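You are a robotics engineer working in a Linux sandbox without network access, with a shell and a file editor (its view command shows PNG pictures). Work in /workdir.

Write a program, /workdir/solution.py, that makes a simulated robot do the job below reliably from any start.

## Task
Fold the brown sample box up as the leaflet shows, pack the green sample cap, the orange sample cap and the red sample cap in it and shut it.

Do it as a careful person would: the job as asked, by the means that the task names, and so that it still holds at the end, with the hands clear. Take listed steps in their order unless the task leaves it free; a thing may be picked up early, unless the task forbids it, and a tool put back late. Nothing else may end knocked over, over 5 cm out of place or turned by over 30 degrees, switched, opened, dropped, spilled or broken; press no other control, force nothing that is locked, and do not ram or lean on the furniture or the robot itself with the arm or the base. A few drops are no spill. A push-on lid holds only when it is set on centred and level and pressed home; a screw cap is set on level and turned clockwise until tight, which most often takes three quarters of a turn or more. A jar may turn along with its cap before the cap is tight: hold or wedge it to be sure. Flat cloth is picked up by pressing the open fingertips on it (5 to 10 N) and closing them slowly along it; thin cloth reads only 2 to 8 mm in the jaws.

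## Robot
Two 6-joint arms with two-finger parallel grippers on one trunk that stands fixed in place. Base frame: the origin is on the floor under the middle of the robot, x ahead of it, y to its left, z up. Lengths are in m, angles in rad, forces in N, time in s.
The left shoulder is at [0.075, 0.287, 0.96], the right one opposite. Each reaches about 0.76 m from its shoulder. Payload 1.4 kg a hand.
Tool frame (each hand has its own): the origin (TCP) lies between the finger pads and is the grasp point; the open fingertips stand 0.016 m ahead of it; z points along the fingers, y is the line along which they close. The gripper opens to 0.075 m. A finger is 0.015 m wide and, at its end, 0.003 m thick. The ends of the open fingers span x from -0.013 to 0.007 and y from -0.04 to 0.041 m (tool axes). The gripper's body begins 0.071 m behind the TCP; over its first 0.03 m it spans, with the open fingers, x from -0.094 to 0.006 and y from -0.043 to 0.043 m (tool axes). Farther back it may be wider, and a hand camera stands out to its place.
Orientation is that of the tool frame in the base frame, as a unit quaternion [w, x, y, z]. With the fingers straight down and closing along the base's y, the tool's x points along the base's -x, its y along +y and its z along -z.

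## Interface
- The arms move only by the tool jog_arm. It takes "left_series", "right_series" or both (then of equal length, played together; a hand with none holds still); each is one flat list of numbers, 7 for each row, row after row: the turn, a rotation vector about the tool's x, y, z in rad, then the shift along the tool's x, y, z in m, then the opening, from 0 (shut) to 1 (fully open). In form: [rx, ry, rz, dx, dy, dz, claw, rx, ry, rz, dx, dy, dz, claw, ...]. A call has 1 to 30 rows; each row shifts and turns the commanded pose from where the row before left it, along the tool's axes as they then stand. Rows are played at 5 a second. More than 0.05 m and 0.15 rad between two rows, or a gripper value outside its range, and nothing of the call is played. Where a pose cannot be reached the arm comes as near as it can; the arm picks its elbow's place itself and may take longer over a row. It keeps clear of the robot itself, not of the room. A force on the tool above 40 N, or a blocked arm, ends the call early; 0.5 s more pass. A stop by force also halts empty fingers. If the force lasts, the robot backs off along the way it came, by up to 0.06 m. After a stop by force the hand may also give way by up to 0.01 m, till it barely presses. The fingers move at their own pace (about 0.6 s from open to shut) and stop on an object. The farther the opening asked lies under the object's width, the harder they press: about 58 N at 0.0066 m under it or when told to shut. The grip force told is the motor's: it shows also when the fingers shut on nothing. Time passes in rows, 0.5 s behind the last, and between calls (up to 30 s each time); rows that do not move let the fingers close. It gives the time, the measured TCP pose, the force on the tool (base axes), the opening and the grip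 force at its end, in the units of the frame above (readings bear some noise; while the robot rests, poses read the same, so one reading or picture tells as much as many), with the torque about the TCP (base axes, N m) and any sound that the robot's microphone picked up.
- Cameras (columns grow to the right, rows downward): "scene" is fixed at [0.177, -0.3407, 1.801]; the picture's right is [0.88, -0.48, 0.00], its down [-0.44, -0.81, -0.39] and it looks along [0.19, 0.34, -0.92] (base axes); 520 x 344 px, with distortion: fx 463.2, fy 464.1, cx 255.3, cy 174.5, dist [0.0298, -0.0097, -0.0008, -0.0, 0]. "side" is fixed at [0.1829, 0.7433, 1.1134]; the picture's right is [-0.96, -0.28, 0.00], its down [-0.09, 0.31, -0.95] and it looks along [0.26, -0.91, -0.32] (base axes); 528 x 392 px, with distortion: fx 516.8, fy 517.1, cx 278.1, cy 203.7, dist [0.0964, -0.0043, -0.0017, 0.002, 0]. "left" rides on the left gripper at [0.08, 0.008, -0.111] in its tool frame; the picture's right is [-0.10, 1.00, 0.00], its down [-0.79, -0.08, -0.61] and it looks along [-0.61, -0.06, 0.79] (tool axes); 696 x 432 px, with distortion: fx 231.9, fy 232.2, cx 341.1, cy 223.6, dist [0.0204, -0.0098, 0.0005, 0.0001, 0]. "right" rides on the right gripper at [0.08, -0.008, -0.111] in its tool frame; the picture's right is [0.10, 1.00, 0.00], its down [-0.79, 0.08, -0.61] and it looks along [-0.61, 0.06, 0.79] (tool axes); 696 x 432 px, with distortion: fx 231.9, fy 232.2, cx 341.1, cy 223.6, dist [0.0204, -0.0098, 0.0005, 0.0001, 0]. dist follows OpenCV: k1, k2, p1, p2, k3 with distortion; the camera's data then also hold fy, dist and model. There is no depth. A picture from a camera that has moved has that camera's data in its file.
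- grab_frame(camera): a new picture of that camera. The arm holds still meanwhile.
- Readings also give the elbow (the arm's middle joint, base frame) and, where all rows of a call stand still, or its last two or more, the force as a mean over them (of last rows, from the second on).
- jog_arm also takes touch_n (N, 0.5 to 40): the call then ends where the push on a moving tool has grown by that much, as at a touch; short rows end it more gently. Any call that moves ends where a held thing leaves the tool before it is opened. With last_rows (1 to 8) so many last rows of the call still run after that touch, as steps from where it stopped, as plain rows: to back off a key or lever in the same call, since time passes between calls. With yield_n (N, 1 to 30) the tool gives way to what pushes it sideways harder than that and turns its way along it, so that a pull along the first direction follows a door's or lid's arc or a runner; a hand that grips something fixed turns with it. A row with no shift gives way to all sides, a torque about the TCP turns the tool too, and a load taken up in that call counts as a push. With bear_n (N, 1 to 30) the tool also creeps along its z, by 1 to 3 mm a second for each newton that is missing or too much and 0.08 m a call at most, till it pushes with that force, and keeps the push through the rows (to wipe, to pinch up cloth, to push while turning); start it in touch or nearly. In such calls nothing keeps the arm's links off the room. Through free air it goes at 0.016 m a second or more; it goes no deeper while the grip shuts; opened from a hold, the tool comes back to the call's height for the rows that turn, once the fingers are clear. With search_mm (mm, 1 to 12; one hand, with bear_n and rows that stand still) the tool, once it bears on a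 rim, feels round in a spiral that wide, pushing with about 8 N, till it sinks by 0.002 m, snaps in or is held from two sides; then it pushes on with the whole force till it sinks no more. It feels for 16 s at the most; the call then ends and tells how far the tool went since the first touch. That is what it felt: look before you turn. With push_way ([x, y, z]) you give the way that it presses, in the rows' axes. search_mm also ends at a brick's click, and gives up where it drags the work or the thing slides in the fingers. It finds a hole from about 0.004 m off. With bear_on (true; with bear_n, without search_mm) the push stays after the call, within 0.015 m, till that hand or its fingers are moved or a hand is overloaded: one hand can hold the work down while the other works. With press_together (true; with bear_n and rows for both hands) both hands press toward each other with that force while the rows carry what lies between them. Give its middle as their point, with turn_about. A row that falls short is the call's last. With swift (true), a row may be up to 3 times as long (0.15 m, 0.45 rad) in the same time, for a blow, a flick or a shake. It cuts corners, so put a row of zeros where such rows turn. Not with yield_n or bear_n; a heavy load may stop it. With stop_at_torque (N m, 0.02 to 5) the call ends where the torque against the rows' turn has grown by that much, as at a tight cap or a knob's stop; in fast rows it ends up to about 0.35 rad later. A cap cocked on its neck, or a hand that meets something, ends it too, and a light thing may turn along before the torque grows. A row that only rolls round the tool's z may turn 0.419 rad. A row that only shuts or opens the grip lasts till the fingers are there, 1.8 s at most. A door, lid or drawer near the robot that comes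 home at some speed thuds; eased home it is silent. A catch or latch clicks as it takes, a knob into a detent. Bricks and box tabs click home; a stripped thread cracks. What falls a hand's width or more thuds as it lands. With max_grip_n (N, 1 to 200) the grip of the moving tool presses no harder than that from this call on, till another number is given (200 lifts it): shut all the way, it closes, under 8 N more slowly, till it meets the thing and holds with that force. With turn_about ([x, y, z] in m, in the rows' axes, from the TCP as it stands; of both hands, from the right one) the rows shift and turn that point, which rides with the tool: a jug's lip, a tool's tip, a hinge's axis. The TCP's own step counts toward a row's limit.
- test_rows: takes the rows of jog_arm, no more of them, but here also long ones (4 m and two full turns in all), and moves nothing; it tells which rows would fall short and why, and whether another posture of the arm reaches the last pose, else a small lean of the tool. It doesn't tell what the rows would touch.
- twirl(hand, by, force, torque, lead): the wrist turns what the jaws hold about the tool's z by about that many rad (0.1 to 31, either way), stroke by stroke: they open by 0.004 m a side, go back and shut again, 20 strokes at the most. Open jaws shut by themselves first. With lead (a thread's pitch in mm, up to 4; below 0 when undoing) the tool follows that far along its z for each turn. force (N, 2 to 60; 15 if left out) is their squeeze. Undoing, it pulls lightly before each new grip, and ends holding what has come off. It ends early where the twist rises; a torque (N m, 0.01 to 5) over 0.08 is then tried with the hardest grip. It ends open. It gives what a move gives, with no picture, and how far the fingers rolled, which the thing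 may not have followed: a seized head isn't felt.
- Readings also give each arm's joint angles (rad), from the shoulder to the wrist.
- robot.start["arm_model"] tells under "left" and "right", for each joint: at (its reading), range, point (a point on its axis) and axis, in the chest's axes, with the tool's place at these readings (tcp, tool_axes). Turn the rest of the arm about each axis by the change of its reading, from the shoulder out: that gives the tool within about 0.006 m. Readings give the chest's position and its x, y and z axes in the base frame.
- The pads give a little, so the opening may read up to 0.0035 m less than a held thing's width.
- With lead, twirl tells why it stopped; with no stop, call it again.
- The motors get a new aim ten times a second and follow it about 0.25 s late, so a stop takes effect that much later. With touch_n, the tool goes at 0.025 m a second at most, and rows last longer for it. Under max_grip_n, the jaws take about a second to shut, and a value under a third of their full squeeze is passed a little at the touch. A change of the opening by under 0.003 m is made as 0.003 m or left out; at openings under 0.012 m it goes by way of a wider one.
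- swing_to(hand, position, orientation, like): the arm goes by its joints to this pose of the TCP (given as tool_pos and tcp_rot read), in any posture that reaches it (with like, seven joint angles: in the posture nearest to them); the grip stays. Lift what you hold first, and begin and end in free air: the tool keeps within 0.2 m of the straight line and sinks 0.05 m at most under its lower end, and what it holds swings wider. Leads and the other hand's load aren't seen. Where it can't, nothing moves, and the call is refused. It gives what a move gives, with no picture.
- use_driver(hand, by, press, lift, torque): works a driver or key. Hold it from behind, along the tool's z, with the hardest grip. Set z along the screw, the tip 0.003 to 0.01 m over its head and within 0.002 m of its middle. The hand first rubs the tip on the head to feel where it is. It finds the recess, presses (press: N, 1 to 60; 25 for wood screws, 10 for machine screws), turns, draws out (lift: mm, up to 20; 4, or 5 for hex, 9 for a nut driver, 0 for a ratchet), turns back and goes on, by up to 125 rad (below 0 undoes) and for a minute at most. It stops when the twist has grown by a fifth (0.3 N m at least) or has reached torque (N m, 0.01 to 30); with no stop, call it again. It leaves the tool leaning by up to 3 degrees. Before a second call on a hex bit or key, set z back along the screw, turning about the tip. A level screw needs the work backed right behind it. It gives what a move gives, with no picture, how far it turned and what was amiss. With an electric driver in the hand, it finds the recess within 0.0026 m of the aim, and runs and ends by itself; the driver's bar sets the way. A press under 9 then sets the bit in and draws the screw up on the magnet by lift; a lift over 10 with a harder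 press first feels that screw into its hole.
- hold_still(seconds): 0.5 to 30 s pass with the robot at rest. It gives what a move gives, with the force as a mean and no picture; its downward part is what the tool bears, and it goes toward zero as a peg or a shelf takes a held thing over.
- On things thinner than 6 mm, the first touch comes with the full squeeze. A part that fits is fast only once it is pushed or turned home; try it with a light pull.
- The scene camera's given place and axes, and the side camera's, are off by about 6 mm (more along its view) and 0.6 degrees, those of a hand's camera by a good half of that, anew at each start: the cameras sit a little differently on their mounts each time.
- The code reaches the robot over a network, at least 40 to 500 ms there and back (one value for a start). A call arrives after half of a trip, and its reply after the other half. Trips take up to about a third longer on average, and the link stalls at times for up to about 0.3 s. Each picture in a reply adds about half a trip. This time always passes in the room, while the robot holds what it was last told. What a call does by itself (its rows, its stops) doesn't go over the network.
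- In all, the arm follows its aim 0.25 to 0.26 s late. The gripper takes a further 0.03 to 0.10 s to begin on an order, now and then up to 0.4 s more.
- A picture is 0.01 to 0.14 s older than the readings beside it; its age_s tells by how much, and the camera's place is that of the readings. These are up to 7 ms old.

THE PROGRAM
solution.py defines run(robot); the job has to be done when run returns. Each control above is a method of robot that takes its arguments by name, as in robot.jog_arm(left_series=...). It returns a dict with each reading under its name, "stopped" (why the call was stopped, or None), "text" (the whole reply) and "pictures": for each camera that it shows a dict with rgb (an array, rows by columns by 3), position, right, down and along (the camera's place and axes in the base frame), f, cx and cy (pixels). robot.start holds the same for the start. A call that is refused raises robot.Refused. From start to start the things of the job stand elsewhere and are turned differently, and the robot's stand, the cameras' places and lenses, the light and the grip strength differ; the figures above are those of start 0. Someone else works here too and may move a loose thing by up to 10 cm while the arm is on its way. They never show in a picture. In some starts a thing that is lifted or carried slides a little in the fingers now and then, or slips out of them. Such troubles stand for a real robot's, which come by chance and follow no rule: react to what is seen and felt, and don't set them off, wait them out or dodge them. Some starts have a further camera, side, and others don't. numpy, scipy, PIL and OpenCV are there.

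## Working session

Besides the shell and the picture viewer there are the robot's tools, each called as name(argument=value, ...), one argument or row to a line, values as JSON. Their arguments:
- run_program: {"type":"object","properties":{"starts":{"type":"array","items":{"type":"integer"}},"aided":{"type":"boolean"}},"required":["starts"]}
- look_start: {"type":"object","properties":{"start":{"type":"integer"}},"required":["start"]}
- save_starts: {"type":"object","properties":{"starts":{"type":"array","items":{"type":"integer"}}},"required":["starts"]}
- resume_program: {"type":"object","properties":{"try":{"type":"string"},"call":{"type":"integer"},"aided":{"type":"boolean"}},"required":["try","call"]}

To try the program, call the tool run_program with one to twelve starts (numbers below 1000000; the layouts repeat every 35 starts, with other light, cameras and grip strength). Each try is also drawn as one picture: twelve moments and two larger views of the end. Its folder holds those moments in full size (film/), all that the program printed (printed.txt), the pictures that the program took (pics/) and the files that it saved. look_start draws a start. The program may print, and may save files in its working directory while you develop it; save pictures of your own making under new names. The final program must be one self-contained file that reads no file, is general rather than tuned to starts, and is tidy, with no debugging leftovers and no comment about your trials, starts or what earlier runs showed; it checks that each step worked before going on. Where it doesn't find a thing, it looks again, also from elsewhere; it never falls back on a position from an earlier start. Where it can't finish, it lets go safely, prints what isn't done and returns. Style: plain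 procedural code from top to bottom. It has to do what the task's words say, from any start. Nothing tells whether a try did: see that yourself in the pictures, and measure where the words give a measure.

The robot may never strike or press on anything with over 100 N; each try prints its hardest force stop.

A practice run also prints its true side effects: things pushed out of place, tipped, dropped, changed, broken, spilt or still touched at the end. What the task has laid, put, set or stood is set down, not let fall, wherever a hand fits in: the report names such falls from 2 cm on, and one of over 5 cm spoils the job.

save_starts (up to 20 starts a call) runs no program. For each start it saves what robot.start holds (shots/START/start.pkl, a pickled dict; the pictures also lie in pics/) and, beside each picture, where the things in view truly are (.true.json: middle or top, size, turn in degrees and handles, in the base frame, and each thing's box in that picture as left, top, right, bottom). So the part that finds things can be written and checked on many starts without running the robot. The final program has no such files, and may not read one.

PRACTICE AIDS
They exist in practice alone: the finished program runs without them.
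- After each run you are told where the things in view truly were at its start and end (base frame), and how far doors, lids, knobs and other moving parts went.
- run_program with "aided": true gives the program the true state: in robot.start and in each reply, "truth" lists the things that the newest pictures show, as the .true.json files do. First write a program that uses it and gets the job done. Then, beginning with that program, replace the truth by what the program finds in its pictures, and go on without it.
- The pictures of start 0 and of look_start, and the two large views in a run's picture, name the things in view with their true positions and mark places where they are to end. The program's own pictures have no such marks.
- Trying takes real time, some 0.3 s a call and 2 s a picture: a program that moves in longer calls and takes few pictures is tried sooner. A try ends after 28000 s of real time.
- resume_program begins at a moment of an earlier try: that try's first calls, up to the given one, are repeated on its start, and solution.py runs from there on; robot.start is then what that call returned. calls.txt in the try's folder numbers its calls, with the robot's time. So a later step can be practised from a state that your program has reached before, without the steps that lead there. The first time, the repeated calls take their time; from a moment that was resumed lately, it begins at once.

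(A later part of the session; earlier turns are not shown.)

```bash
cd /workdir; python3 -c "
from PIL import Image
W=Image.new('RGB',(520*4,344*6))
for i in range(12,35):
    j=i-12
    W.paste(Image.open(f'shots/{i}/pics/000_scene.png'),((j%4)*520,(j//4)*344))
W.save('v/all2.png')
"
python3 -c "
import json,glob,pickle
import numpy as np
names=set()
for i in range(35):
    T={}
    caps=[]
    for f in glob.glob(f'shots/{i}/pics/*.true.json'):
        for t in json.load(open(f))['things']:
            if t['name']=='sample cap':
                c=(tuple(t['centre'][:2]))
                if c not in caps: caps.append(c)
            else: T[t['name']]=t
    names|=set(T)
    b=T.get('brown sample box')
    s=pickle.load(open(f'shots/{i}/start.pkl','rb'))
    P=s['pictures']
    print(i,b and (b['centre'],b['yaw']),caps,list(P), P['scene']['position'],round(P['scene']['f']), P['scene']['rgb'].shape, P['left']['rgb'].shape, round(P['left']['f']))
print(sorted(names))
"
```

```text
0 ([0.378, 0.014, 0.741], -88.0) [(0.31, 0.229), (0.351, -0.22), (0.515, -0.219)] ['scene', 'right', 'left', 'side'] [ 0.177  -0.3407  1.801 ] 463 (344, 520, 3) (432, 696, 3) 232
1 ([0.289, -0.057, 0.741], -52.0) [(0.25, 0.273), (0.534, -0.185), (0.391, -0.27)] ['scene', 'right', 'left', 'side'] [ 0.0712 -0.0615  2.1069] 463 (344, 520, 3) (432, 696, 3) 232
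2 ([0.377, -0.04, 0.741], -166.0) [(0.368, 0.231), (0.272, -0.4), (0.415, -0.38)] ['scene', 'right', 'left', 'side'] [ 0.6659 -0.0771  1.7301] 406 (344, 520, 3) (432, 696, 3) 232
3 ([0.353, 0.03, 0.741], -91.0) [(0.325, 0.279), (0.22, -0.245), (0.368, -0.28)] ['scene', 'right', 'left', 'side'] [ 0.0439 -0.1148  1.7453] 316 (344, 520, 3) (432, 696, 3) 232
4 ([0.437, 0.03, 0.741], -81.0) [(0.423, 0.367), (0.483, -0.169), (0.624, -0.123)] ['scene', 'right', 'left', 'side'] [0.6708 0.059  2.0996] 463 (344, 520, 3) (432, 696, 3) 232
5 ([0.405, 0.022, 0.741], -98.0) [(0.404, 0.298), (0.377, -0.256), (0.36, -0.146)] ['scene', 'right', 'left', 'side'] [ 0.6339 -0.0278  1.7149] 345 (344, 520, 3) (432, 696, 3) 232
6 ([0.374, 0.055, 0.741], -131.0) [(0.328, 0.314), (0.287, -0.224), (0.381, -0.226)] ['scene', 'right', 'left', 'side'] [0.1327 0.7138 1.431 ] 415 (344, 520, 3) (432, 696, 3) 232
7 ([0.503, 0.077, 0.741], -170.0) [(0.505, 0.373), (0.359, -0.161), (0.453, -0.267)] ['scene', 'right', 'left', 'side'] [ 0.3918 -0.2706  1.7788] 281 (344, 520, 3) (432, 696, 3) 232
8 ([0.392, 0.092, 0.741], 159.0) [(0.242, 0.33), (0.516, -0.111), (0.38, -0.232)] ['scene', 'right', 'left', 'side'] [0.6482 0.0608 1.713 ] 421 (344, 520, 3) (432, 696, 3) 232
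9 ([0.405, -0.002, 0.741], -35.0) [(0.306, 0.235), (0.273, -0.202), (0.461, -0.264)] ['scene', 'right', 'left', 'side'] [0.6339 0.0536 1.7566] 411 (344, 520, 3) (432, 696, 3) 232
10 ([0.442, 0.059, 0.741], -65.0) [(0.335, 0.277), (0.435, -0.186), (0.528, -0.191)] ['scene', 'right', 'left', 'side'] [ 0.2261 -0.2464  1.8419] 463 (344, 520, 3) (432, 696, 3) 232
11 ([0.487, -0.045, 0.741], 73.0) [(0.377, 0.207), (0.349, -0.268), (0.463, -0.367)] ['scene', 'right', 'left', 'side'] [0.3148 0.0459 1.7783] 362 (344, 520, 3) (432, 696, 3) 232
12 ([0.417, 0.109, 0.741], -107.0) [(0.418, 0.438), (0.362, -0.093), (0.46, -0.112)] ['scene', 'right', 'left', 'side'] [0.5704 0.2567 1.7471] 388 (344, 520, 3) (432, 696, 3) 232
13 ([0.339, -0.031, 0.741], -96.0) [(0.345, 0.28), (0.285, -0.318), (0.402, -0.29)] ['scene', 'right', 'left', 'side'] [ 0.228  -0.0578  1.7704] 302 (344, 520, 3) (432, 696, 3) 232
14 ([0.343, -0.08, 0.741], -110.0) [(0.443, 0.119), (0.273, -0.288), (0.459, -0.352)] ['scene', 'right', 'left', 'side'] [ 0.5473 -0.1074  1.6989] 361 (344, 520, 3) (432, 696, 3) 232
15 ([0.521, 0.067, 0.741], 75.0) [(0.425, 0.335), (0.325, -0.224), (0.549, -0.189)] ['scene', 'right', 'left', 'side'] [ 0.0818 -0.1242  1.8002] 463 (344, 520, 3) (432, 696, 3) 232
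16 ([0.333, 0.033, 0.741], -74.0) [(0.317, 0.256), (0.251, -0.234), (0.422, -0.25)] ['scene', 'right', 'left', 'side'] [ 0.2104 -0.0092  1.7346] 341 (344, 520, 3) (432, 696, 3) 232
17 ([0.359, -0.011, 0.741], -99.0) [(0.399, 0.197), (0.328, -0.286), (0.52, -0.23)] ['scene', 'right', 'left', 'side'] [ 0.0851 -0.4407  2.0516] 463 (344, 520, 3) (432, 696, 3) 232
18 ([0.483, 0.087, 0.741], 140.0) [(0.454, 0.342), (0.35, -0.316), (0.55, -0.151)] ['scene', 'right', 'left', 'side'] [ 0.3337 -0.1128  1.7903] 380 (344, 520, 3) (432, 696, 3) 232
19 ([0.318, 0.105, 0.741], -101.0) [(0.433, 0.299), (0.285, -0.11), (0.388, -0.142)] ['scene', 'right', 'left', 'side'] [-0.0182 -0.0851  2.0037] 463 (344, 520, 3) (432, 696, 3) 232
20 ([0.435, -0.051, 0.741], 120.0) [(0.5, 0.202), (0.601, -0.26), (0.436, -0.303)] ['scene', 'right', 'left', 'side'] [0.3537 0.2149 1.7419] 369 (344, 520, 3) (432, 696, 3) 232
21 ([0.331, 0.053, 0.741], -77.0) [(0.326, 0.297), (0.256, -0.189), (0.426, -0.221)] ['scene', 'right', 'left', 'side'] [ 0.1491 -0.2225  1.7427] 463 (344, 520, 3) (432, 696, 3) 232
22 ([0.432, -0.05, 0.741], -87.0) [(0.487, 0.24), (0.303, -0.276), (0.544, -0.249)] ['scene', 'right', 'left', 'side'] [ 0.2635 -0.351   1.7314] 378 (344, 520, 3) (432, 696, 3) 232
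23 ([0.467, 0.089, 0.741], -89.0) [(0.458, 0.321), (0.48, -0.107), (0.341, -0.213)] ['scene', 'right', 'left', 'side'] [ 0.2947 -0.1068  1.7676] 376 (344, 520, 3) (432, 696, 3) 232
24 ([0.453, -0.036, 0.741], -98.0) [(0.407, 0.206), (0.648, -0.278), (0.553, -0.309)] ['scene', 'right', 'left', 'side'] [ 0.368  -0.3093  1.7277] 376 (344, 520, 3) (432, 696, 3) 232
25 ([0.433, -0.043, 0.741], -43.0) [(0.358, 0.209), (0.342, -0.282), (0.58, -0.23)] ['scene', 'right', 'left', 'side'] [ 0.7516 -0.1664  1.7388] 342 (344, 520, 3) (432, 696, 3) 232
26 ([0.448, 0.017, 0.741], -108.0) [(0.422, 0.241), (0.465, -0.353), (0.461, -0.184)] ['scene', 'right', 'left', 'side'] [ 0.2844 -0.189   1.755 ] 411 (344, 520, 3) (432, 696, 3) 232
27 ([0.475, 0.012, 0.741], 115.0) [(0.395, 0.209), (0.374, -0.262), (0.281, -0.334)] ['scene', 'right', 'left', 'side'] [0.1871 0.0999 1.7665] 437 (344, 520, 3) (432, 696, 3) 232
28 ([0.394, 0.107, 0.741], -71.0) [(0.423, 0.364), (0.312, -0.109), (0.561, -0.105)] ['scene', 'right', 'left', 'side'] [ 0.1964 -0.0588  1.733 ] 296 (344, 520, 3) (432, 696, 3) 232
29 ([0.469, -0.087, 0.741], -51.0) [(0.485, 0.221), (0.321, -0.296), (0.43, -0.386)] ['scene', 'right', 'left', 'side'] [ 0.2515 -0.1809  1.7476] 463 (344, 520, 3) (432, 696, 3) 232
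30 ([0.322, 0.046, 0.741], -105.0) [(0.413, 0.283), (0.339, -0.187), (0.561, -0.208)] ['scene', 'right', 'left', 'side'] [ 0.1159 -0.324   2.0143] 463 (344, 520, 3) (432, 696, 3) 232
31 ([0.487, -0.001, 0.741], -58.0) [(0.406, 0.225), (0.508, -0.26), (0.407, -0.248)] ['scene', 'right', 'left', 'side'] [0.7888 0.0946 1.719 ] 383 (344, 520, 3) (432, 696, 3) 232
32 ([0.472, -0.092, 0.741], -117.0) [(0.396, 0.18), (0.414, -0.33), (0.542, -0.34)] ['scene', 'right', 'left', 'side'] [0.3759 0.07   1.7855] 407 (344, 520, 3) (432, 696, 3) 232
33 ([0.339, -0.077, 0.741], -94.0) [(0.438, 0.269), (0.349, -0.328), (0.599, -0.286)] ['scene', 'right', 'left', 'side'] [ 0.3557 -0.3023  1.7165] 332 (344, 520, 3) (432, 696, 3) 232
34 ([0.475, 0.025, 0.741], -70.0) [(0.518, 0.291), (0.545, -0.235), (0.44, -0.299)] ['scene', 'right', 'left', 'side'] [ 0.2446 -0.3472  1.7576] 338 (344, 520, 3) (432, 696, 3) 232
['brown sample box', 'brown sample box back wall', 'brown sample box front wall', 'brown sample box inner wall', 'brown sample box inside', 'brown sample box left back ear', 'brown sample box left front ear', 'brown sample box left lid wing', 'brown sample box left side', 'brown sample box lid', 'brown sample box lid flap', 'brown sample box right back ear', 'brown sample box right front ear', 'brown sample box right lid wing', 'brown sample box right side', 'brown sample box wall top']
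```

View /workdir/v/all2.png

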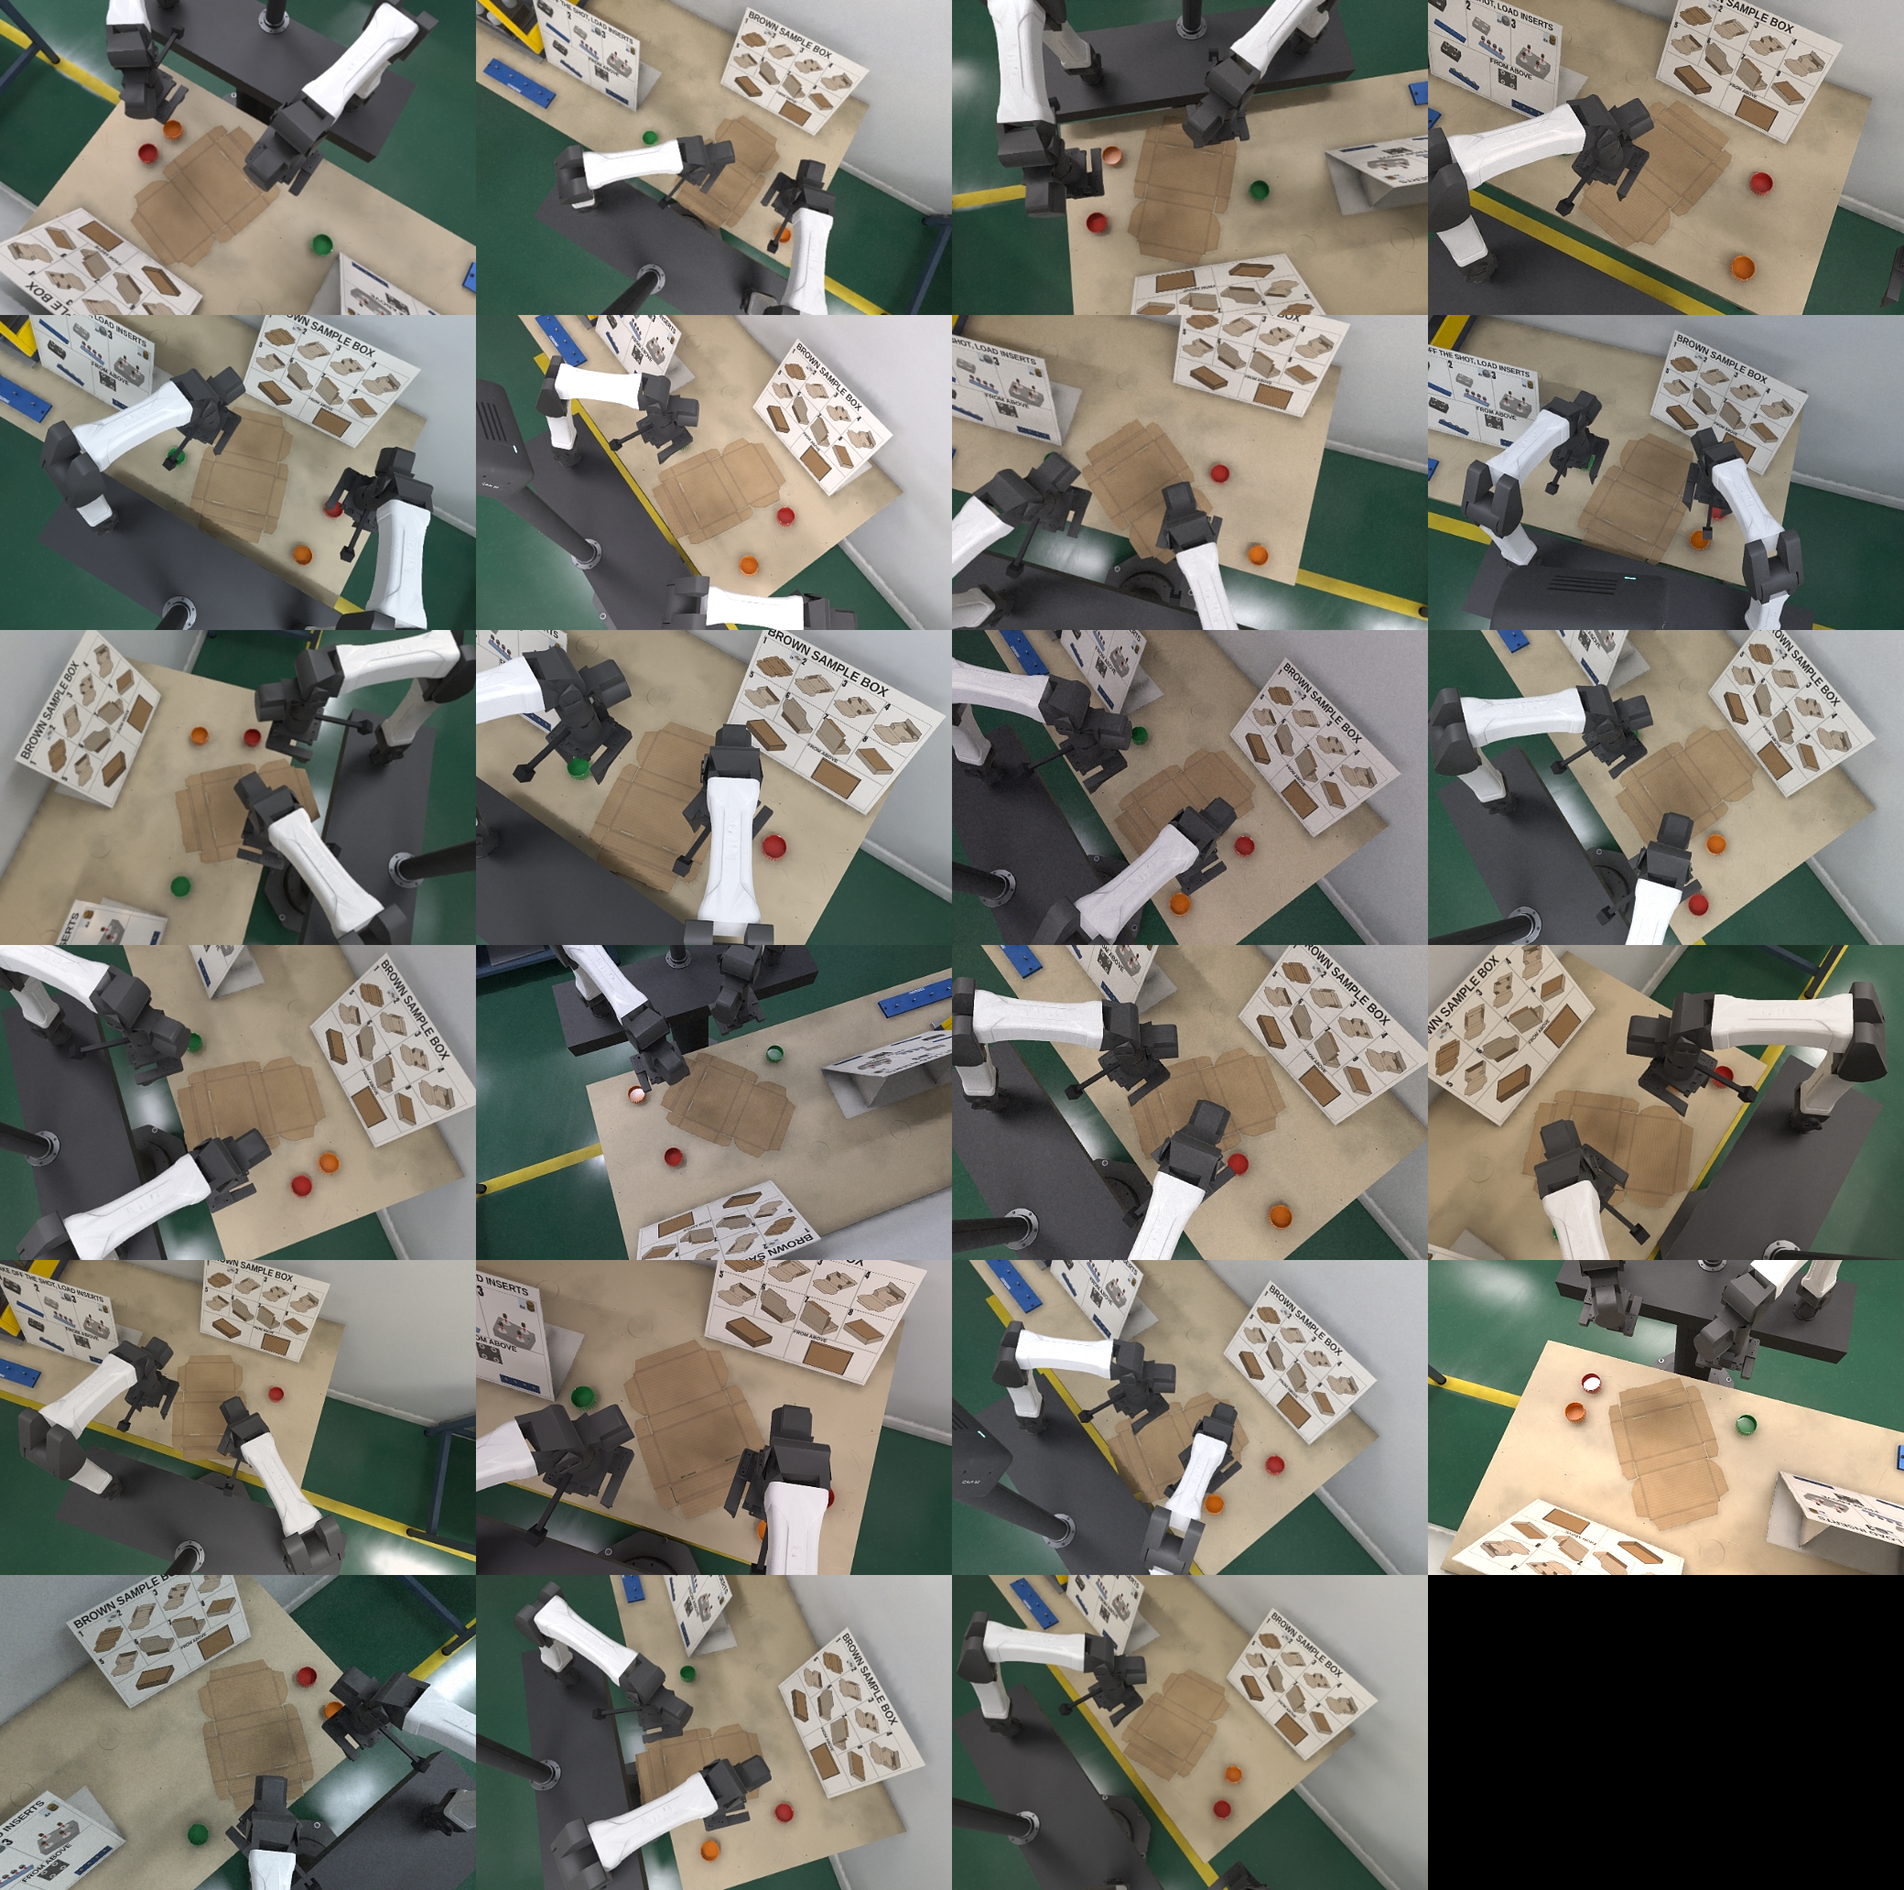

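```bash
cd /workdir; cat > geo.py <<'E'
import json,glob,pickle
import numpy as np
from collections import defaultdict
acc=defaultdict(lambda: defaultdict(list))
for i in range(35):
    T={}
    for f in glob.glob(f'shots/{i}/pics/*.true.json'):
        for t in json.load(open(f))['things']:
            if t['name']!='sample cap': T[t['name']]=t
    b=T['brown sample box']
    c=np.array(b['centre'])
    # refine yaw from pivots
    try:
        l=np.array(T['brown sample box left side']['pivot']); r=np.array(T['brown sample box right side']['pivot'])
    except KeyError: continue
    v=(l-r)/np.linalg.norm(l-r); u=np.array([v[1],-v[0],0])
    R=np.array([u,v,[0,0,1]])
    for n,t in T.items():
        for k in ('centre','pivot','top'):
            if k in t: acc[n][k].append(R@(np.array(t[k])-c))
        if 'handles' in t: acc[n]['handle'].append(R@(np.array(t['handles'][0])-c))
        if 'axis' in t: acc[n]['axis'].append(R@np.array(t['axis'])/1000)
        if 'shut_open' in t: acc[n]['so'].append(np.array(t['shut_open']+[t['now']])/1000)
for n in sorted(acc):
    print(n,{k:np.round(np.mean(v,0)*1000,1).tolist() for k,v in acc[n].items()},len(acc[n]['centre']))
E
python3 geo.py
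python3 -c "
from PIL import Image
import glob
W=Image.new('RGB',(528*4,392*3))
for i in range(12):
    W.paste(Image.open(f'/workdir/shots/{i}/pics/000_side.png'),((i%4)*528,(i//4)*392))
W.save('/workdir/v/allside.png')
"
```

```text
brown sample box {'centre': [0.0, 0.0, 0.0]} 30
brown sample box back wall {'centre': [87.1, -0.0, 0.0], 'pivot': [66.6, -0.0, 0.0], 'axis': [-0.0, -1.0, 0.0], 'so': [90.0, 0.0, 0.0]} 30
brown sample box front wall {'centre': [-87.4, 0.0, 0.0], 'pivot': [-66.7, 0.1, 0.0], 'axis': [0.0, 1.0, 0.0], 'so': [90.0, 0.0, 0.0]} 30
brown sample box inner wall {'centre': [-134.5, 0.0, 0.0], 'pivot': [-114.5, -0.0, 0.0], 'handle': [-146.8, 0.1, 0.0], 'axis': [0.0, 1.0, 0.0], 'so': [90.0, 0.0, 0.0]} 25
brown sample box inside {'top': [1.6, 0.0, 2.0]} 0
brown sample box left back ear {'centre': [86.6, 121.8, 0.0], 'pivot': [63.2, 122.7, 0.0], 'handle': [103.7, 113.4, 0.0], 'axis': [-0.0, -1.0, 0.0], 'so': [90.0, 0.0, 0.0]} 28
brown sample box left front ear {'centre': [-89.0, 122.0, 0.0], 'pivot': [-63.2, 122.8, 0.0], 'handle': [-108.5, 113.5, 0.0], 'axis': [0.0, 1.0, 0.0], 'so': [90.0, 0.0, 0.0]} 29
brown sample box left lid wing {'centre': [171.7, 112.3, 0.0], 'pivot': [169.3, 96.9, 0.0], 'handle': [180.8, 122.1, 0.0], 'axis': [1.0, -0.0, 0.0], 'so': [90.0, 0.0, 0.0]} 16
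brown sample box left side {'centre': [0.0, 122.1, 0.0], 'pivot': [-0.1, 101.4, 0.0], 'axis': [1.0, -0.0, 0.0], 'so': [90.0, 0.0, 0.0]} 30
brown sample box lid {'centre': [169.3, 0.1, 0.1], 'pivot': [107.5, 0.1, 0.1], 'axis': [-0.0, -1.0, 0.0], 'so': [90.0, 0.0, 0.0]} 16
brown sample box lid flap {'centre': [246.6, 0.1, 0.0], 'pivot': [230.5, 0.2, 0.0], 'handle': [255.6, -0.3, 0.0], 'axis': [-0.0, -1.0, 0.0], 'so': [90.0, 0.0, 0.0]} 4
brown sample box right back ear {'centre': [86.5, -121.9, 0.0], 'pivot': [63.2, -122.8, 0.0], 'handle': [103.7, -117.7, 0.0], 'axis': [-0.0, -1.0, 0.0], 'so': [90.0, 0.0, 0.0]} 22
brown sample box right front ear {'centre': [-89.0, -121.9, 0.0], 'pivot': [-63.3, -122.7, 0.0], 'handle': [-108.5, -117.7, 0.0], 'axis': [0.0, 1.0, 0.0], 'so': [90.0, 0.0, 0.0]} 28
brown sample box right lid wing {'centre': [171.7, -112.3, 0.0], 'pivot': [169.4, -97.1, 0.0], 'handle': [180.9, -122.1, 0.0], 'axis': [-1.0, 0.0, 0.0], 'so': [90.0, 0.0, 0.0]} 16
brown sample box right side {'centre': [-0.1, -122.2, 0.0], 'pivot': [-0.1, -101.5, 0.0], 'axis': [-1.0, 0.0, 0.0], 'so': [90.0, 0.0, 0.0]} 30
brown sample box wall top {'centre': [-111.2, 0.1, 0.0], 'pivot': [-107.7, -0.1, 0.0], 'axis': [0.0, 1.0, 0.0], 'so': [90.0, 0.0, 0.0]} 26
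```

View /workdir/v/allside.png

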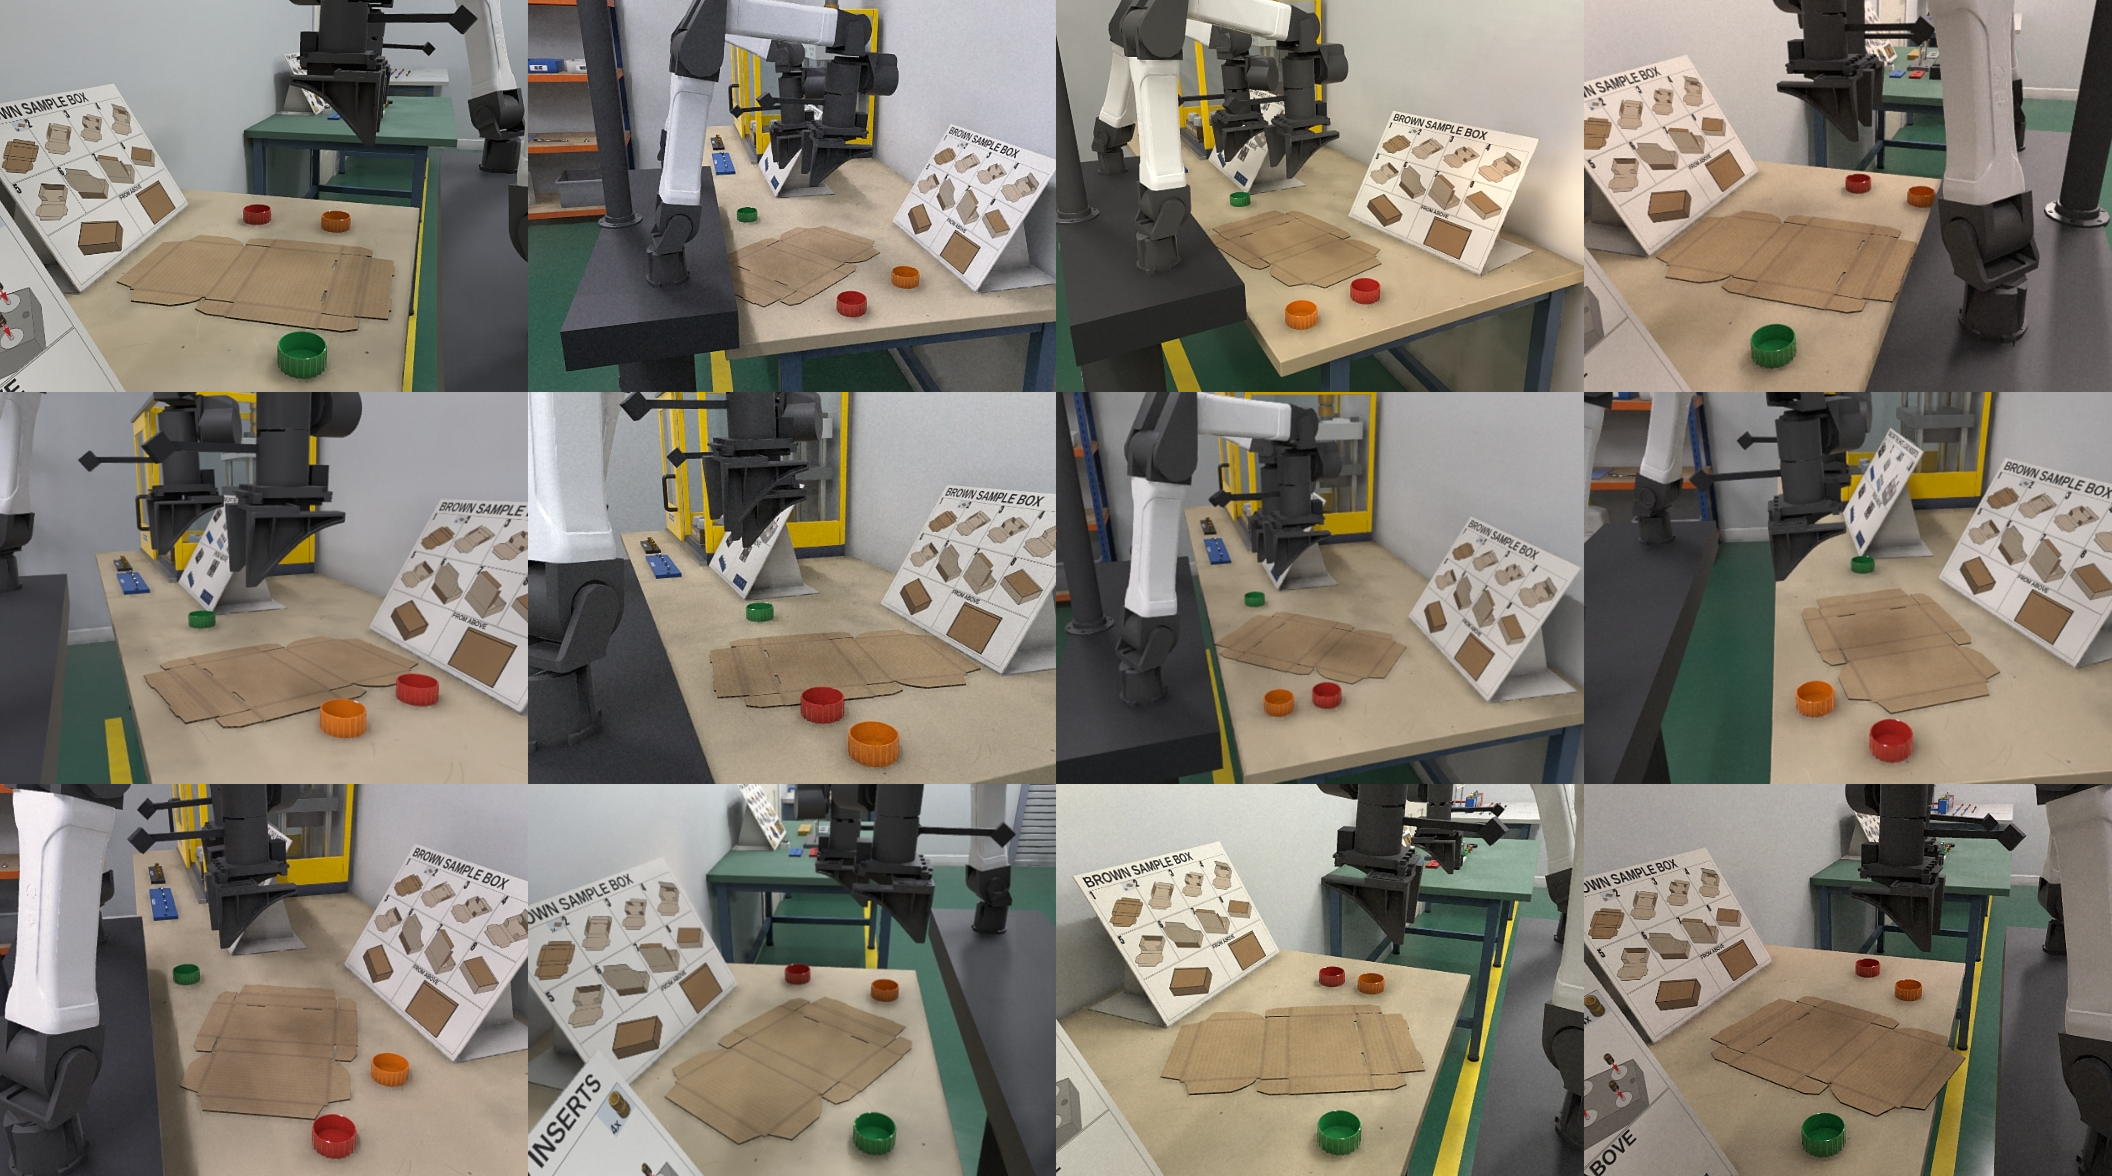

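```bash
cd /workdir; pip list 2>/dev/null | head -50; cat > kin.py <<'E'
import pickle, numpy as np
from scipy.spatial.transform import Rotation as Rot
np.set_printoptions(precision=4,suppress=True)
for st in (0,1,5):
  s=pickle.load(open(f'shots/{st}/start.pkl','rb'))
  for h in ('left','right'):
    m=s['arm_model'][h]
    P=np.array(m['point']);A=np.array(m['axis']);q=np.array(m['at'])
    # bring to zero configuration
    q0=np.array([0,0,0,np.pi/2,0,np.pi/2,0])
    pts=P.copy();ax=A.copy();tcp=np.array(m['tcp']);R=np.array(m['tool_axes']).T
    for j in range(7):
        if j==2: continue
        r=Rot.from_rotvec(ax[j]/np.linalg.norm(ax[j])*(q0[j]-q[j])).as_matrix()
        for k in range(j+1,7):
            pts[k]=pts[j]+r@(pts[k]-pts[j]);ax[k]=r@ax[k]
        tcp=pts[j]+r@(tcp-pts[j]);R=r@R
    print(st,h);print(np.c_[pts,ax]);print(tcp,R.ravel())
    print(s[h+'_tool_pos'],s[h+'_tcp_rot'])
E
python3 kin.py
```

```text
0 left
[[ 0.06    0.3    -0.0409  0.      0.     -1.    ]
 [ 0.08    0.3     0.     -0.      1.      0.    ]
 [ 0.08    0.3     0.      0.      0.      0.    ]
 [ 0.08    0.3     0.264  -0.      1.     -0.    ]
 [ 0.325   0.3     0.324  -0.      1.     -0.    ]
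 [ 0.399   0.3     0.3635 -0.     -0.      1.    ]
 [ 0.4343  0.3     0.324  -1.     -0.0001  0.    ]]
[0.5653 0.3    0.28  ] [-0.0001 -0.      1.     -0.      1.0001  0.0001 -1.     -0.0001 -0.    ]
[0.2577, 0.0916, 1.002] [0.004, 0.004, 1.0, -0.002]
0 right
[[ 0.06   -0.3    -0.0409  0.      0.      1.    ]
 [ 0.08   -0.3    -0.      0.0001  1.      0.    ]
 [ 0.08   -0.3    -0.      0.      0.      0.    ]
 [ 0.08   -0.3     0.264   0.0001  1.     -0.    ]
 [ 0.325  -0.3     0.324   0.0001  1.     -0.    ]
 [ 0.3991 -0.3     0.3635 -0.      0.     -1.    ]
 [ 0.4343 -0.3     0.324   1.     -0.0001 -0.0001]]
[ 0.5653 -0.3001  0.28  ] [-0.      0.0002  1.     -0.      1.     -0.0001 -1.      0.     -0.0001]
[0.3069, -0.54, 0.9519] [-0.001, 0.005, 1.0, -0.009]
1 left
[[ 0.06    0.3    -0.0409  0.      0.     -1.    ]
 [ 0.08    0.3     0.      0.0001  1.      0.    ]
 [ 0.08    0.3     0.      0.      0.      0.    ]
 [ 0.08    0.3     0.264   0.0001  1.     -0.    ]
 [ 0.325   0.2999  0.324   0.0001  1.     -0.    ]
 [ 0.3989  0.3     0.3635 -0.      0.0001  0.9999]
 [ 0.4343  0.2999  0.324  -1.      0.0001 -0.    ]]
[0.5653 0.3    0.28  ] [ 0.0001  0.0002  1.     -0.0001  1.0001 -0.0001 -1.     -0.0001  0.    ]
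[0.3167, 0.1122, 0.9503] [0.004, 0.003, 1.0, 0.004]
1 right
[[ 0.06   -0.3    -0.0409  0.      0.      1.    ]
 [ 0.08   -0.3     0.      0.      1.      0.    ]
 [ 0.08   -0.3     0.      0.      0.      0.    ]
 [ 0.0801 -0.2999  0.264   0.      1.     -0.    ]
 [ 0.325  -0.3     0.324   0.      1.     -0.    ]
 [ 0.399  -0.3     0.3634 -0.      0.     -1.    ]
 [ 0.4343 -0.3     0.324   1.     -0.     -0.0001]]
[ 0.5653 -0.3     0.2799] [-0.      0.      1.      0.      1.     -0.     -1.      0.     -0.0001]
[0.3144, -0.238, 1.0122] [0.0, -0.002, 1.0, 0.005]
5 left
[[ 0.06    0.3    -0.0409  0.      0.     -1.    ]
 [ 0.08    0.3    -0.     -0.0001  1.      0.    ]
 [ 0.08    0.3    -0.      0.      0.      0.    ]
 [ 0.08    0.3     0.264  -0.0001  1.      0.    ]
 [ 0.325   0.3     0.324  -0.0001  1.      0.    ]
 [ 0.3989  0.3     0.3635  0.0001  0.      1.    ]
 [ 0.4342  0.3     0.324  -1.     -0.0001 -0.    ]]
[0.5652 0.3    0.28  ] [ 0.     -0.0001  1.      0.      1.      0.0001 -1.     -0.      0.    ]
[0.3171, 0.0968, 0.9513] [-0.002, 0.006, 1.0, -0.007]
5 right
[[ 0.06   -0.3    -0.0409  0.      0.      1.    ]
 [ 0.08   -0.2999 -0.     -0.0001  1.      0.    ]
 [ 0.08   -0.2999 -0.      0.      0.      0.    ]
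 [ 0.08   -0.3     0.264  -0.0001  1.      0.    ]
 [ 0.325  -0.2999  0.324  -0.0001  1.      0.    ]
 [ 0.399  -0.3     0.3636 -0.     -0.     -1.    ]
 [ 0.4343 -0.3     0.324   1.      0.0001 -0.    ]]
[ 0.5653 -0.3     0.28  ] [-0.0001 -0.      1.     -0.      1.      0.0001 -1.      0.     -0.    ]
[0.253, -0.0965, 1.0049] [-0.002, -0.005, 1.0, 0.007]
```

```bash
cd /workdir; mkdir -p exp; cat > lib0.py <<'E'
import numpy as np, cv2, json, pickle
from scipy.spatial.transform import Rotation as Rot
np.set_printoptions(precision=4, suppress=True, linewidth=200)

def rv(v): return Rot.from_rotvec(np.asarray(v,float)).as_matrix()
def q2m(q): return Rot.from_quat([q[1],q[2],q[3],q[0]]).as_matrix()
def m2q(R):
    x,y,z,w=Rot.from_matrix(R).as_quat(); return [w,x,y,z]
def lg(R): return Rot.from_matrix(R).as_rotvec()
RD=np.diag([-1.,1,-1])
def Rz(a): return rv([0,0,a])
def Ry(a): return rv([0,a,0])
def Rx(a): return rv([a,0,0])
D=np.radians
class S: pass
def init(robot):
    S.robot=robot; S.r=robot.start; S.cmd={}; S.claw={}
    for h in ('left','right'):
        S.cmd[h]=meas(h); S.claw[h]=min(1,S.r[h+'_gripper_width']/0.075)
def meas(h): return np.array(S.r[h+'_tool_pos']), q2m(S.r[h+'_tcp_rot'])
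def rows_for(h,wps,n_each):
    p,R=S.cmd[h]; out=[]; c=S.claw[h]
    for (p1,R1,c1),n in zip(wps,n_each):
        p1=p if p1 is None else np.asarray(p1,float); R1=R if R1 is None else R1; c1=c if c1 is None else c1
        w=lg(R.T@R1)/n; d=(p1-p)/n
        for i in range(n):
            out+= [*w, *(R.T@d), c1]; R=R@rv(w); p=p+d
        c=c1
    return [float(x) for x in out],(p,R),c
def nrows(h,wps,step,astep):
    p,R=S.cmd[h]; ns=[]
    for p1,R1,_ in wps:
        p1=p if p1 is None else np.asarray(p1,float); R1=R if R1 is None else R1
        ns.append(max(1,int(np.ceil(np.linalg.norm(p1-p)/step-1e-6)),int(np.ceil(np.linalg.norm(lg(R.T@R1))/astep-1e-6)))); p,R=p1,R1
    return ns
def path(W,step=0.03,astep=0.14,hold=0,**kw):
    ns=np.max([nrows(h,w,step,astep) for h,w in W.items()],0)
    rows={}
    for h,w in W.items():
        rows[h],S.cmd[h],S.claw[h]=rows_for(h,w,ns)
        rows[h]+=[0,0,0,0,0,0,S.claw[h]]*hold
    N=int(sum(ns))+hold
    for i in range(0,N,30):
        S.r=S.robot.jog_arm(**{h+'_series':r[7*i:7*(i+30)] for h,r in rows.items()},**kw)
        if S.r['stopped']:
            print('STOP',S.r['stopped']); break
    return S.r
def go(h,p=None,R=None,c=None,**kw): return path({h:[(p,R,c)]},**kw)
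def show(h,tag=''):
    p,R=meas(h); pc,Rc=S.cmd[h]
    print(tag,h,'t',S.r['t'],'pos',p,'err mm',np.round((p-pc)*1e3,1),'deg',np.round(np.degrees(lg(R@Rc.T)),1),'F',S.r[h+'_force'],'w',S.r[h+'_gripper_width'])
def grab(c):
    r=S.robot.grab_frame(camera=c); S.last=r; return r['pictures'][c]
E
cat > mk.sh <<'E'
#!/bin/bash
cat "$@" > /workdir/solution.py
E
chmod +x mk.sh
cat > exp/e1.py <<'E'
def run(robot):
    init(robot)
    print([a for a in dir(robot) if not a.startswith('_')])
    go('left',[0.33,0.0,0.95],RD,hold=2); show('left'); print(S.r['text']); print(S.r.keys(), list(S.r['pictures']))
    go('left',hold=2); show('left','same')
    go('left',hold=2); show('left','same')
    grab('left'); print(S.last['text']); print(S.last.keys())
    go('left',[0.42,0.0,0.85],RD@Ry(D(30)),hold=2); show('left'); grab('left')
    go('left',[0.42,0.0,0.90],RD@Ry(D(20)),hold=2); show('left'); grab('left')
    go('left',[0.58,-0.02,0.97],RD@Ry(D(-20)),hold=2); show('left'); grab('left')
    go('left',[0.62,-0.02,0.93],RD@Ry(D(-20)),hold=2); show('left'); grab('left')
    go('left',[0.55,-0.02,0.95],RD@Ry(D(-40)),hold=2); show('left'); grab('left')
    print(json.dumps(S.last.get('truth'))[:600])
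E
./mk.sh lib0.py exp/e1.py
```

```text
(no output)
```

run_program(
  starts=[0],
  aided=true,
)

```text
start 0: the program ran to its end; ended at 17 s after 14 calls; force stops 0; side effects: none; picture: runs/003_start0/film.png
truly, at the start (base frame, m): brown sample box middle [0.378, 0.014, 0.741], turned -88.0 degrees; sample cap middle [0.31, 0.229, 0.753], turned -104.0 degrees; brown sample box inside top [0.38, 0.014, 0.743], turned -88.0 degrees; sample cap middle [0.351, -0.22, 0.753], turned 77.0 degrees; sample cap middle [0.515, -0.219, 0.753], turned 14.0 degrees; brown sample box left front ear middle [0.285, 0.133, 0.741], turned to 0.0 degrees (shut 90.0, open 0.0); brown sample box wall top middle [0.267, 0.01, 0.741], turned to -0.0 degrees (shut 90.0, open 0.0); brown sample box inner wall middle [0.244, 0.009, 0.741], turned to 0.0 degrees (shut 90.0, open 0.0); brown sample box front wall middle [0.291, 0.011, 0.741], turned to -0.0 degrees (shut 90.0, open 0.0); brown sample box left side middle [0.374, 0.136, 0.741], turned to 0.0 degrees (shut 90.0, open 0.0); brown sample box right front ear middle [0.294, -0.111, 0.741], turned to 0.0 degrees (shut 90.0, open 0.0); brown sample box left back ear middle [0.46, 0.139, 0.741], turned to 0.0 degrees (shut 90.0, open 0.0); brown sample box back wall middle [0.465, 0.017, 0.741], turned to -0.0 degrees (shut 90.0, open 0.0); brown sample box right side middle [0.383, -0.108, 0.741], turned to 0.0 degrees (shut 90.0, open 0.0); brown sample box right back ear middle [0.469, -0.104, 0.741], turned to 0.0 degrees (shut 90.0, open 0.0); brown sample box left lid wing middle [0.546, 0.133, 0.741], turned to 0.0 degrees (shut 90.0, open 0.0)
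truly, at the end (base frame, m): brown sample box middle [0.378, 0.014, 0.741], turned -88.0 degrees; sample cap middle [0.31, 0.229, 0.753], turned -104.0 degrees; brown sample box inside top [0.38, 0.014, 0.743], turned -88.0 degrees; sample cap middle [0.351, -0.22, 0.753], turned 77.0 degrees; sample cap middle [0.515, -0.219, 0.753], turned 14.0 degrees; brown sample box right side middle [0.383, -0.108, 0.741], turned to 0.0 degrees (shut 90.0, open 0.0); brown sample box front wall middle [0.291, 0.011, 0.741], turned to -0.0 degrees (shut 90.0, open 0.0); brown sample box back wall middle [0.465, 0.017, 0.741], turned to -0.0 degrees (shut 90.0, open 0.0); brown sample box wall top middle [0.267, 0.01, 0.741], turned to -0.0 degrees (shut 90.0, open 0.0); brown sample box right back ear middle [0.469, -0.104, 0.741], turned to 0.0 degrees (shut 90.0, open 0.0); brown sample box right front ear middle [0.294, -0.111, 0.741], turned to 0.0 degrees (shut 90.0, open 0.0); brown sample box inner wall middle [0.244, 0.009, 0.741], turned to 0.0 degrees (shut 90.0, open 0.0); brown sample box left side middle [0.374, 0.136, 0.741], turned to 0.0 degrees (shut 90.0, open 0.0); brown sample box lid middle [0.547, 0.02, 0.741], turned to -0.0 degrees (shut 90.0, open 0.0); brown sample box left back ear middle [0.46, 0.139, 0.741], turned to 0.0 degrees (shut 90.0, open 0.0); brown sample box left front ear middle [0.285, 0.133, 0.741], turned to 0.0 degrees (shut 90.0, open 0.0)
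truly, parts that move: brown sample box left front ear turns from 90 (shut) to 0 (open) degrees: 0 at the start, 0 to 0 on the way, 0 at the end; brown sample box wall top turns from 90 (shut) to 0 (open) degrees: -0 at the start, -0 to -0 on the way, -0 at the end; brown sample box inner wall turns from 90 (shut) to 0 (open) degrees: 0 at the start, 0 to 0 on the way, 0 at the end; brown sample box front wall turns from 90 (shut) to 0 (open) degrees: -0 at the start, -0 to -0 on the way, -0 at the end; brown sample box left side turns from 90 (shut) to 0 (open) degrees: 0 at the start, 0 to 0 on the way, 0 at the end; brown sample box right front ear turns from 90 (shut) to 0 (open) degrees: 0 at the start, 0 to 0 on the way, 0 at the end; brown sample box left back ear turns from 90 (shut) to 0 (open) degrees: 0 at the start, 0 to 0 on the way, 0 at the end; brown sample box back wall turns from 90 (shut) to 0 (open) degrees: -0 at the start, -0 to -0 on the way, -0 at the end
ht_tool_pos: [0.3069, -0.54, 0.9519]
right_tcp_rot: [-0.001, 0.005, 1.0, -0.009]
right_force: [-0.5, -1.3, 0.6]
right_mean force: [-0.07, 0.02, 0.09]
right_moment: [-0.03, 0.02, 0.02]
right_gripper_width: 0.0751
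right_gripper_force: 0.1
right_joint angles: [-0.684, 0.401, 0.0, 1.454, 1.278, 1.585, -0.674]
right_elbow: [0.1559, -0.378, 1.2028]
left joints allow a turn about the tool's z of: [2.967, -1.222]
chest position: [0.0001, -0.0001, 0.96]
chest axes: [[1.0, 0.0, 0.0], [0.0, 1.0, 0.0], [0.0, 0.0, 1.0]]
dict_keys(['stopped', 'text', 't', 'left_tool_pos', 'left_tcp_rot', 'left_force', 'left_mean force', 'left_moment', 'left_gripper_width', 'left_gripper_force', 'left_joint angles', 'left_elbow', 'right_tool_pos', 'right_tcp_rot', 'right_force', 'right_mean force', 'right_moment', 'right_gripper_width', 'right_gripper_force', 'right_joint angles', 'right_elbow', "left joints allow a turn about the tool's z of", 'chest position', 'chest axes', 'truth', 'pictures']) []
same left t 3.6 pos [0.3287 0.0017 0.9538] err mm [-1.3  1.7  3.8] deg [-0.3 -0.5 -0.5] F [-5.1, 4.8, -3.0] w 0.0751
same left t 5.1 pos [0.3287 0.0016 0.9538] err mm [-1.3  1.6  3.8] deg [-0.3 -0.5 -0.5] F [-5.2, 5.5, -3.0] w 0.0751
taken
dict_keys(['stopped', 'text', 'taken', 'truth', 'pictures'])
 left t 7.0 pos [0.3528 0.0025 0.9217] err mm [-67.2   2.5  71.7] deg [  0.5 -23.3   0.6] F [-6.8, 5.1, -2.8] w 0.0751
 left t 9.3 pos [0.3312 0.0023 0.9666] err mm [-88.8   2.3  66.6] deg [ -0.2 -21.3  -0.3] F [3.8, -3.2, 1.7] w 0.0751
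 left t 11.9 pos [ 0.4417 -0.014   1.0889] err mm [-138.3    6.   118.9] deg [ -1.6 -19.4   0.5] F [-1.6, 2.7, -0.3] w 0.0751
 left t 13.7 pos [ 0.4526 -0.0179  1.0837] err mm [-167.4    2.1  153.7] deg [ -1.3 -20.7   0.1] F [-1.7, 1.3, -0.8] w 0.0751
 left t 16.2 pos [ 0.3835 -0.019   1.0664] err mm [-166.5    1.   116.4] deg [  0.5 -19.3  -0.8] F [2.4, -4.7, 3.0] w 0.0751
[{"name": "brown sample box", "centre": [0.378, 0.014, 0.741], "size": [0.203, 0.133, 0.003], "yaw": -88.0, "tilt": 0, "foot_top_z": [0.74, 0.743]}, {"name": "sample cap", "centre": [0.31, 0.229, 0.753], "size": [0.058, 0.058, 0.026], "yaw": -104.0, "tilt": 0, "foot_top_z": [0.74, 0.766]}, {"name": "brown sample box inside", "top": [0.38, 0.014, 0.743], "size": [0.176, 0.096], "yaw": -88.0}, {"name": "sample cap", "centre": [0.351, -0.22, 0.753], "size": [0.058, 0.058, 0.026], "yaw": 77.0, "tilt": 0, "foot_top_z": [0.74, 0.766]}, {"name": "sample cap", "centre": [0.515, -0.219, 0.753], "size":
```

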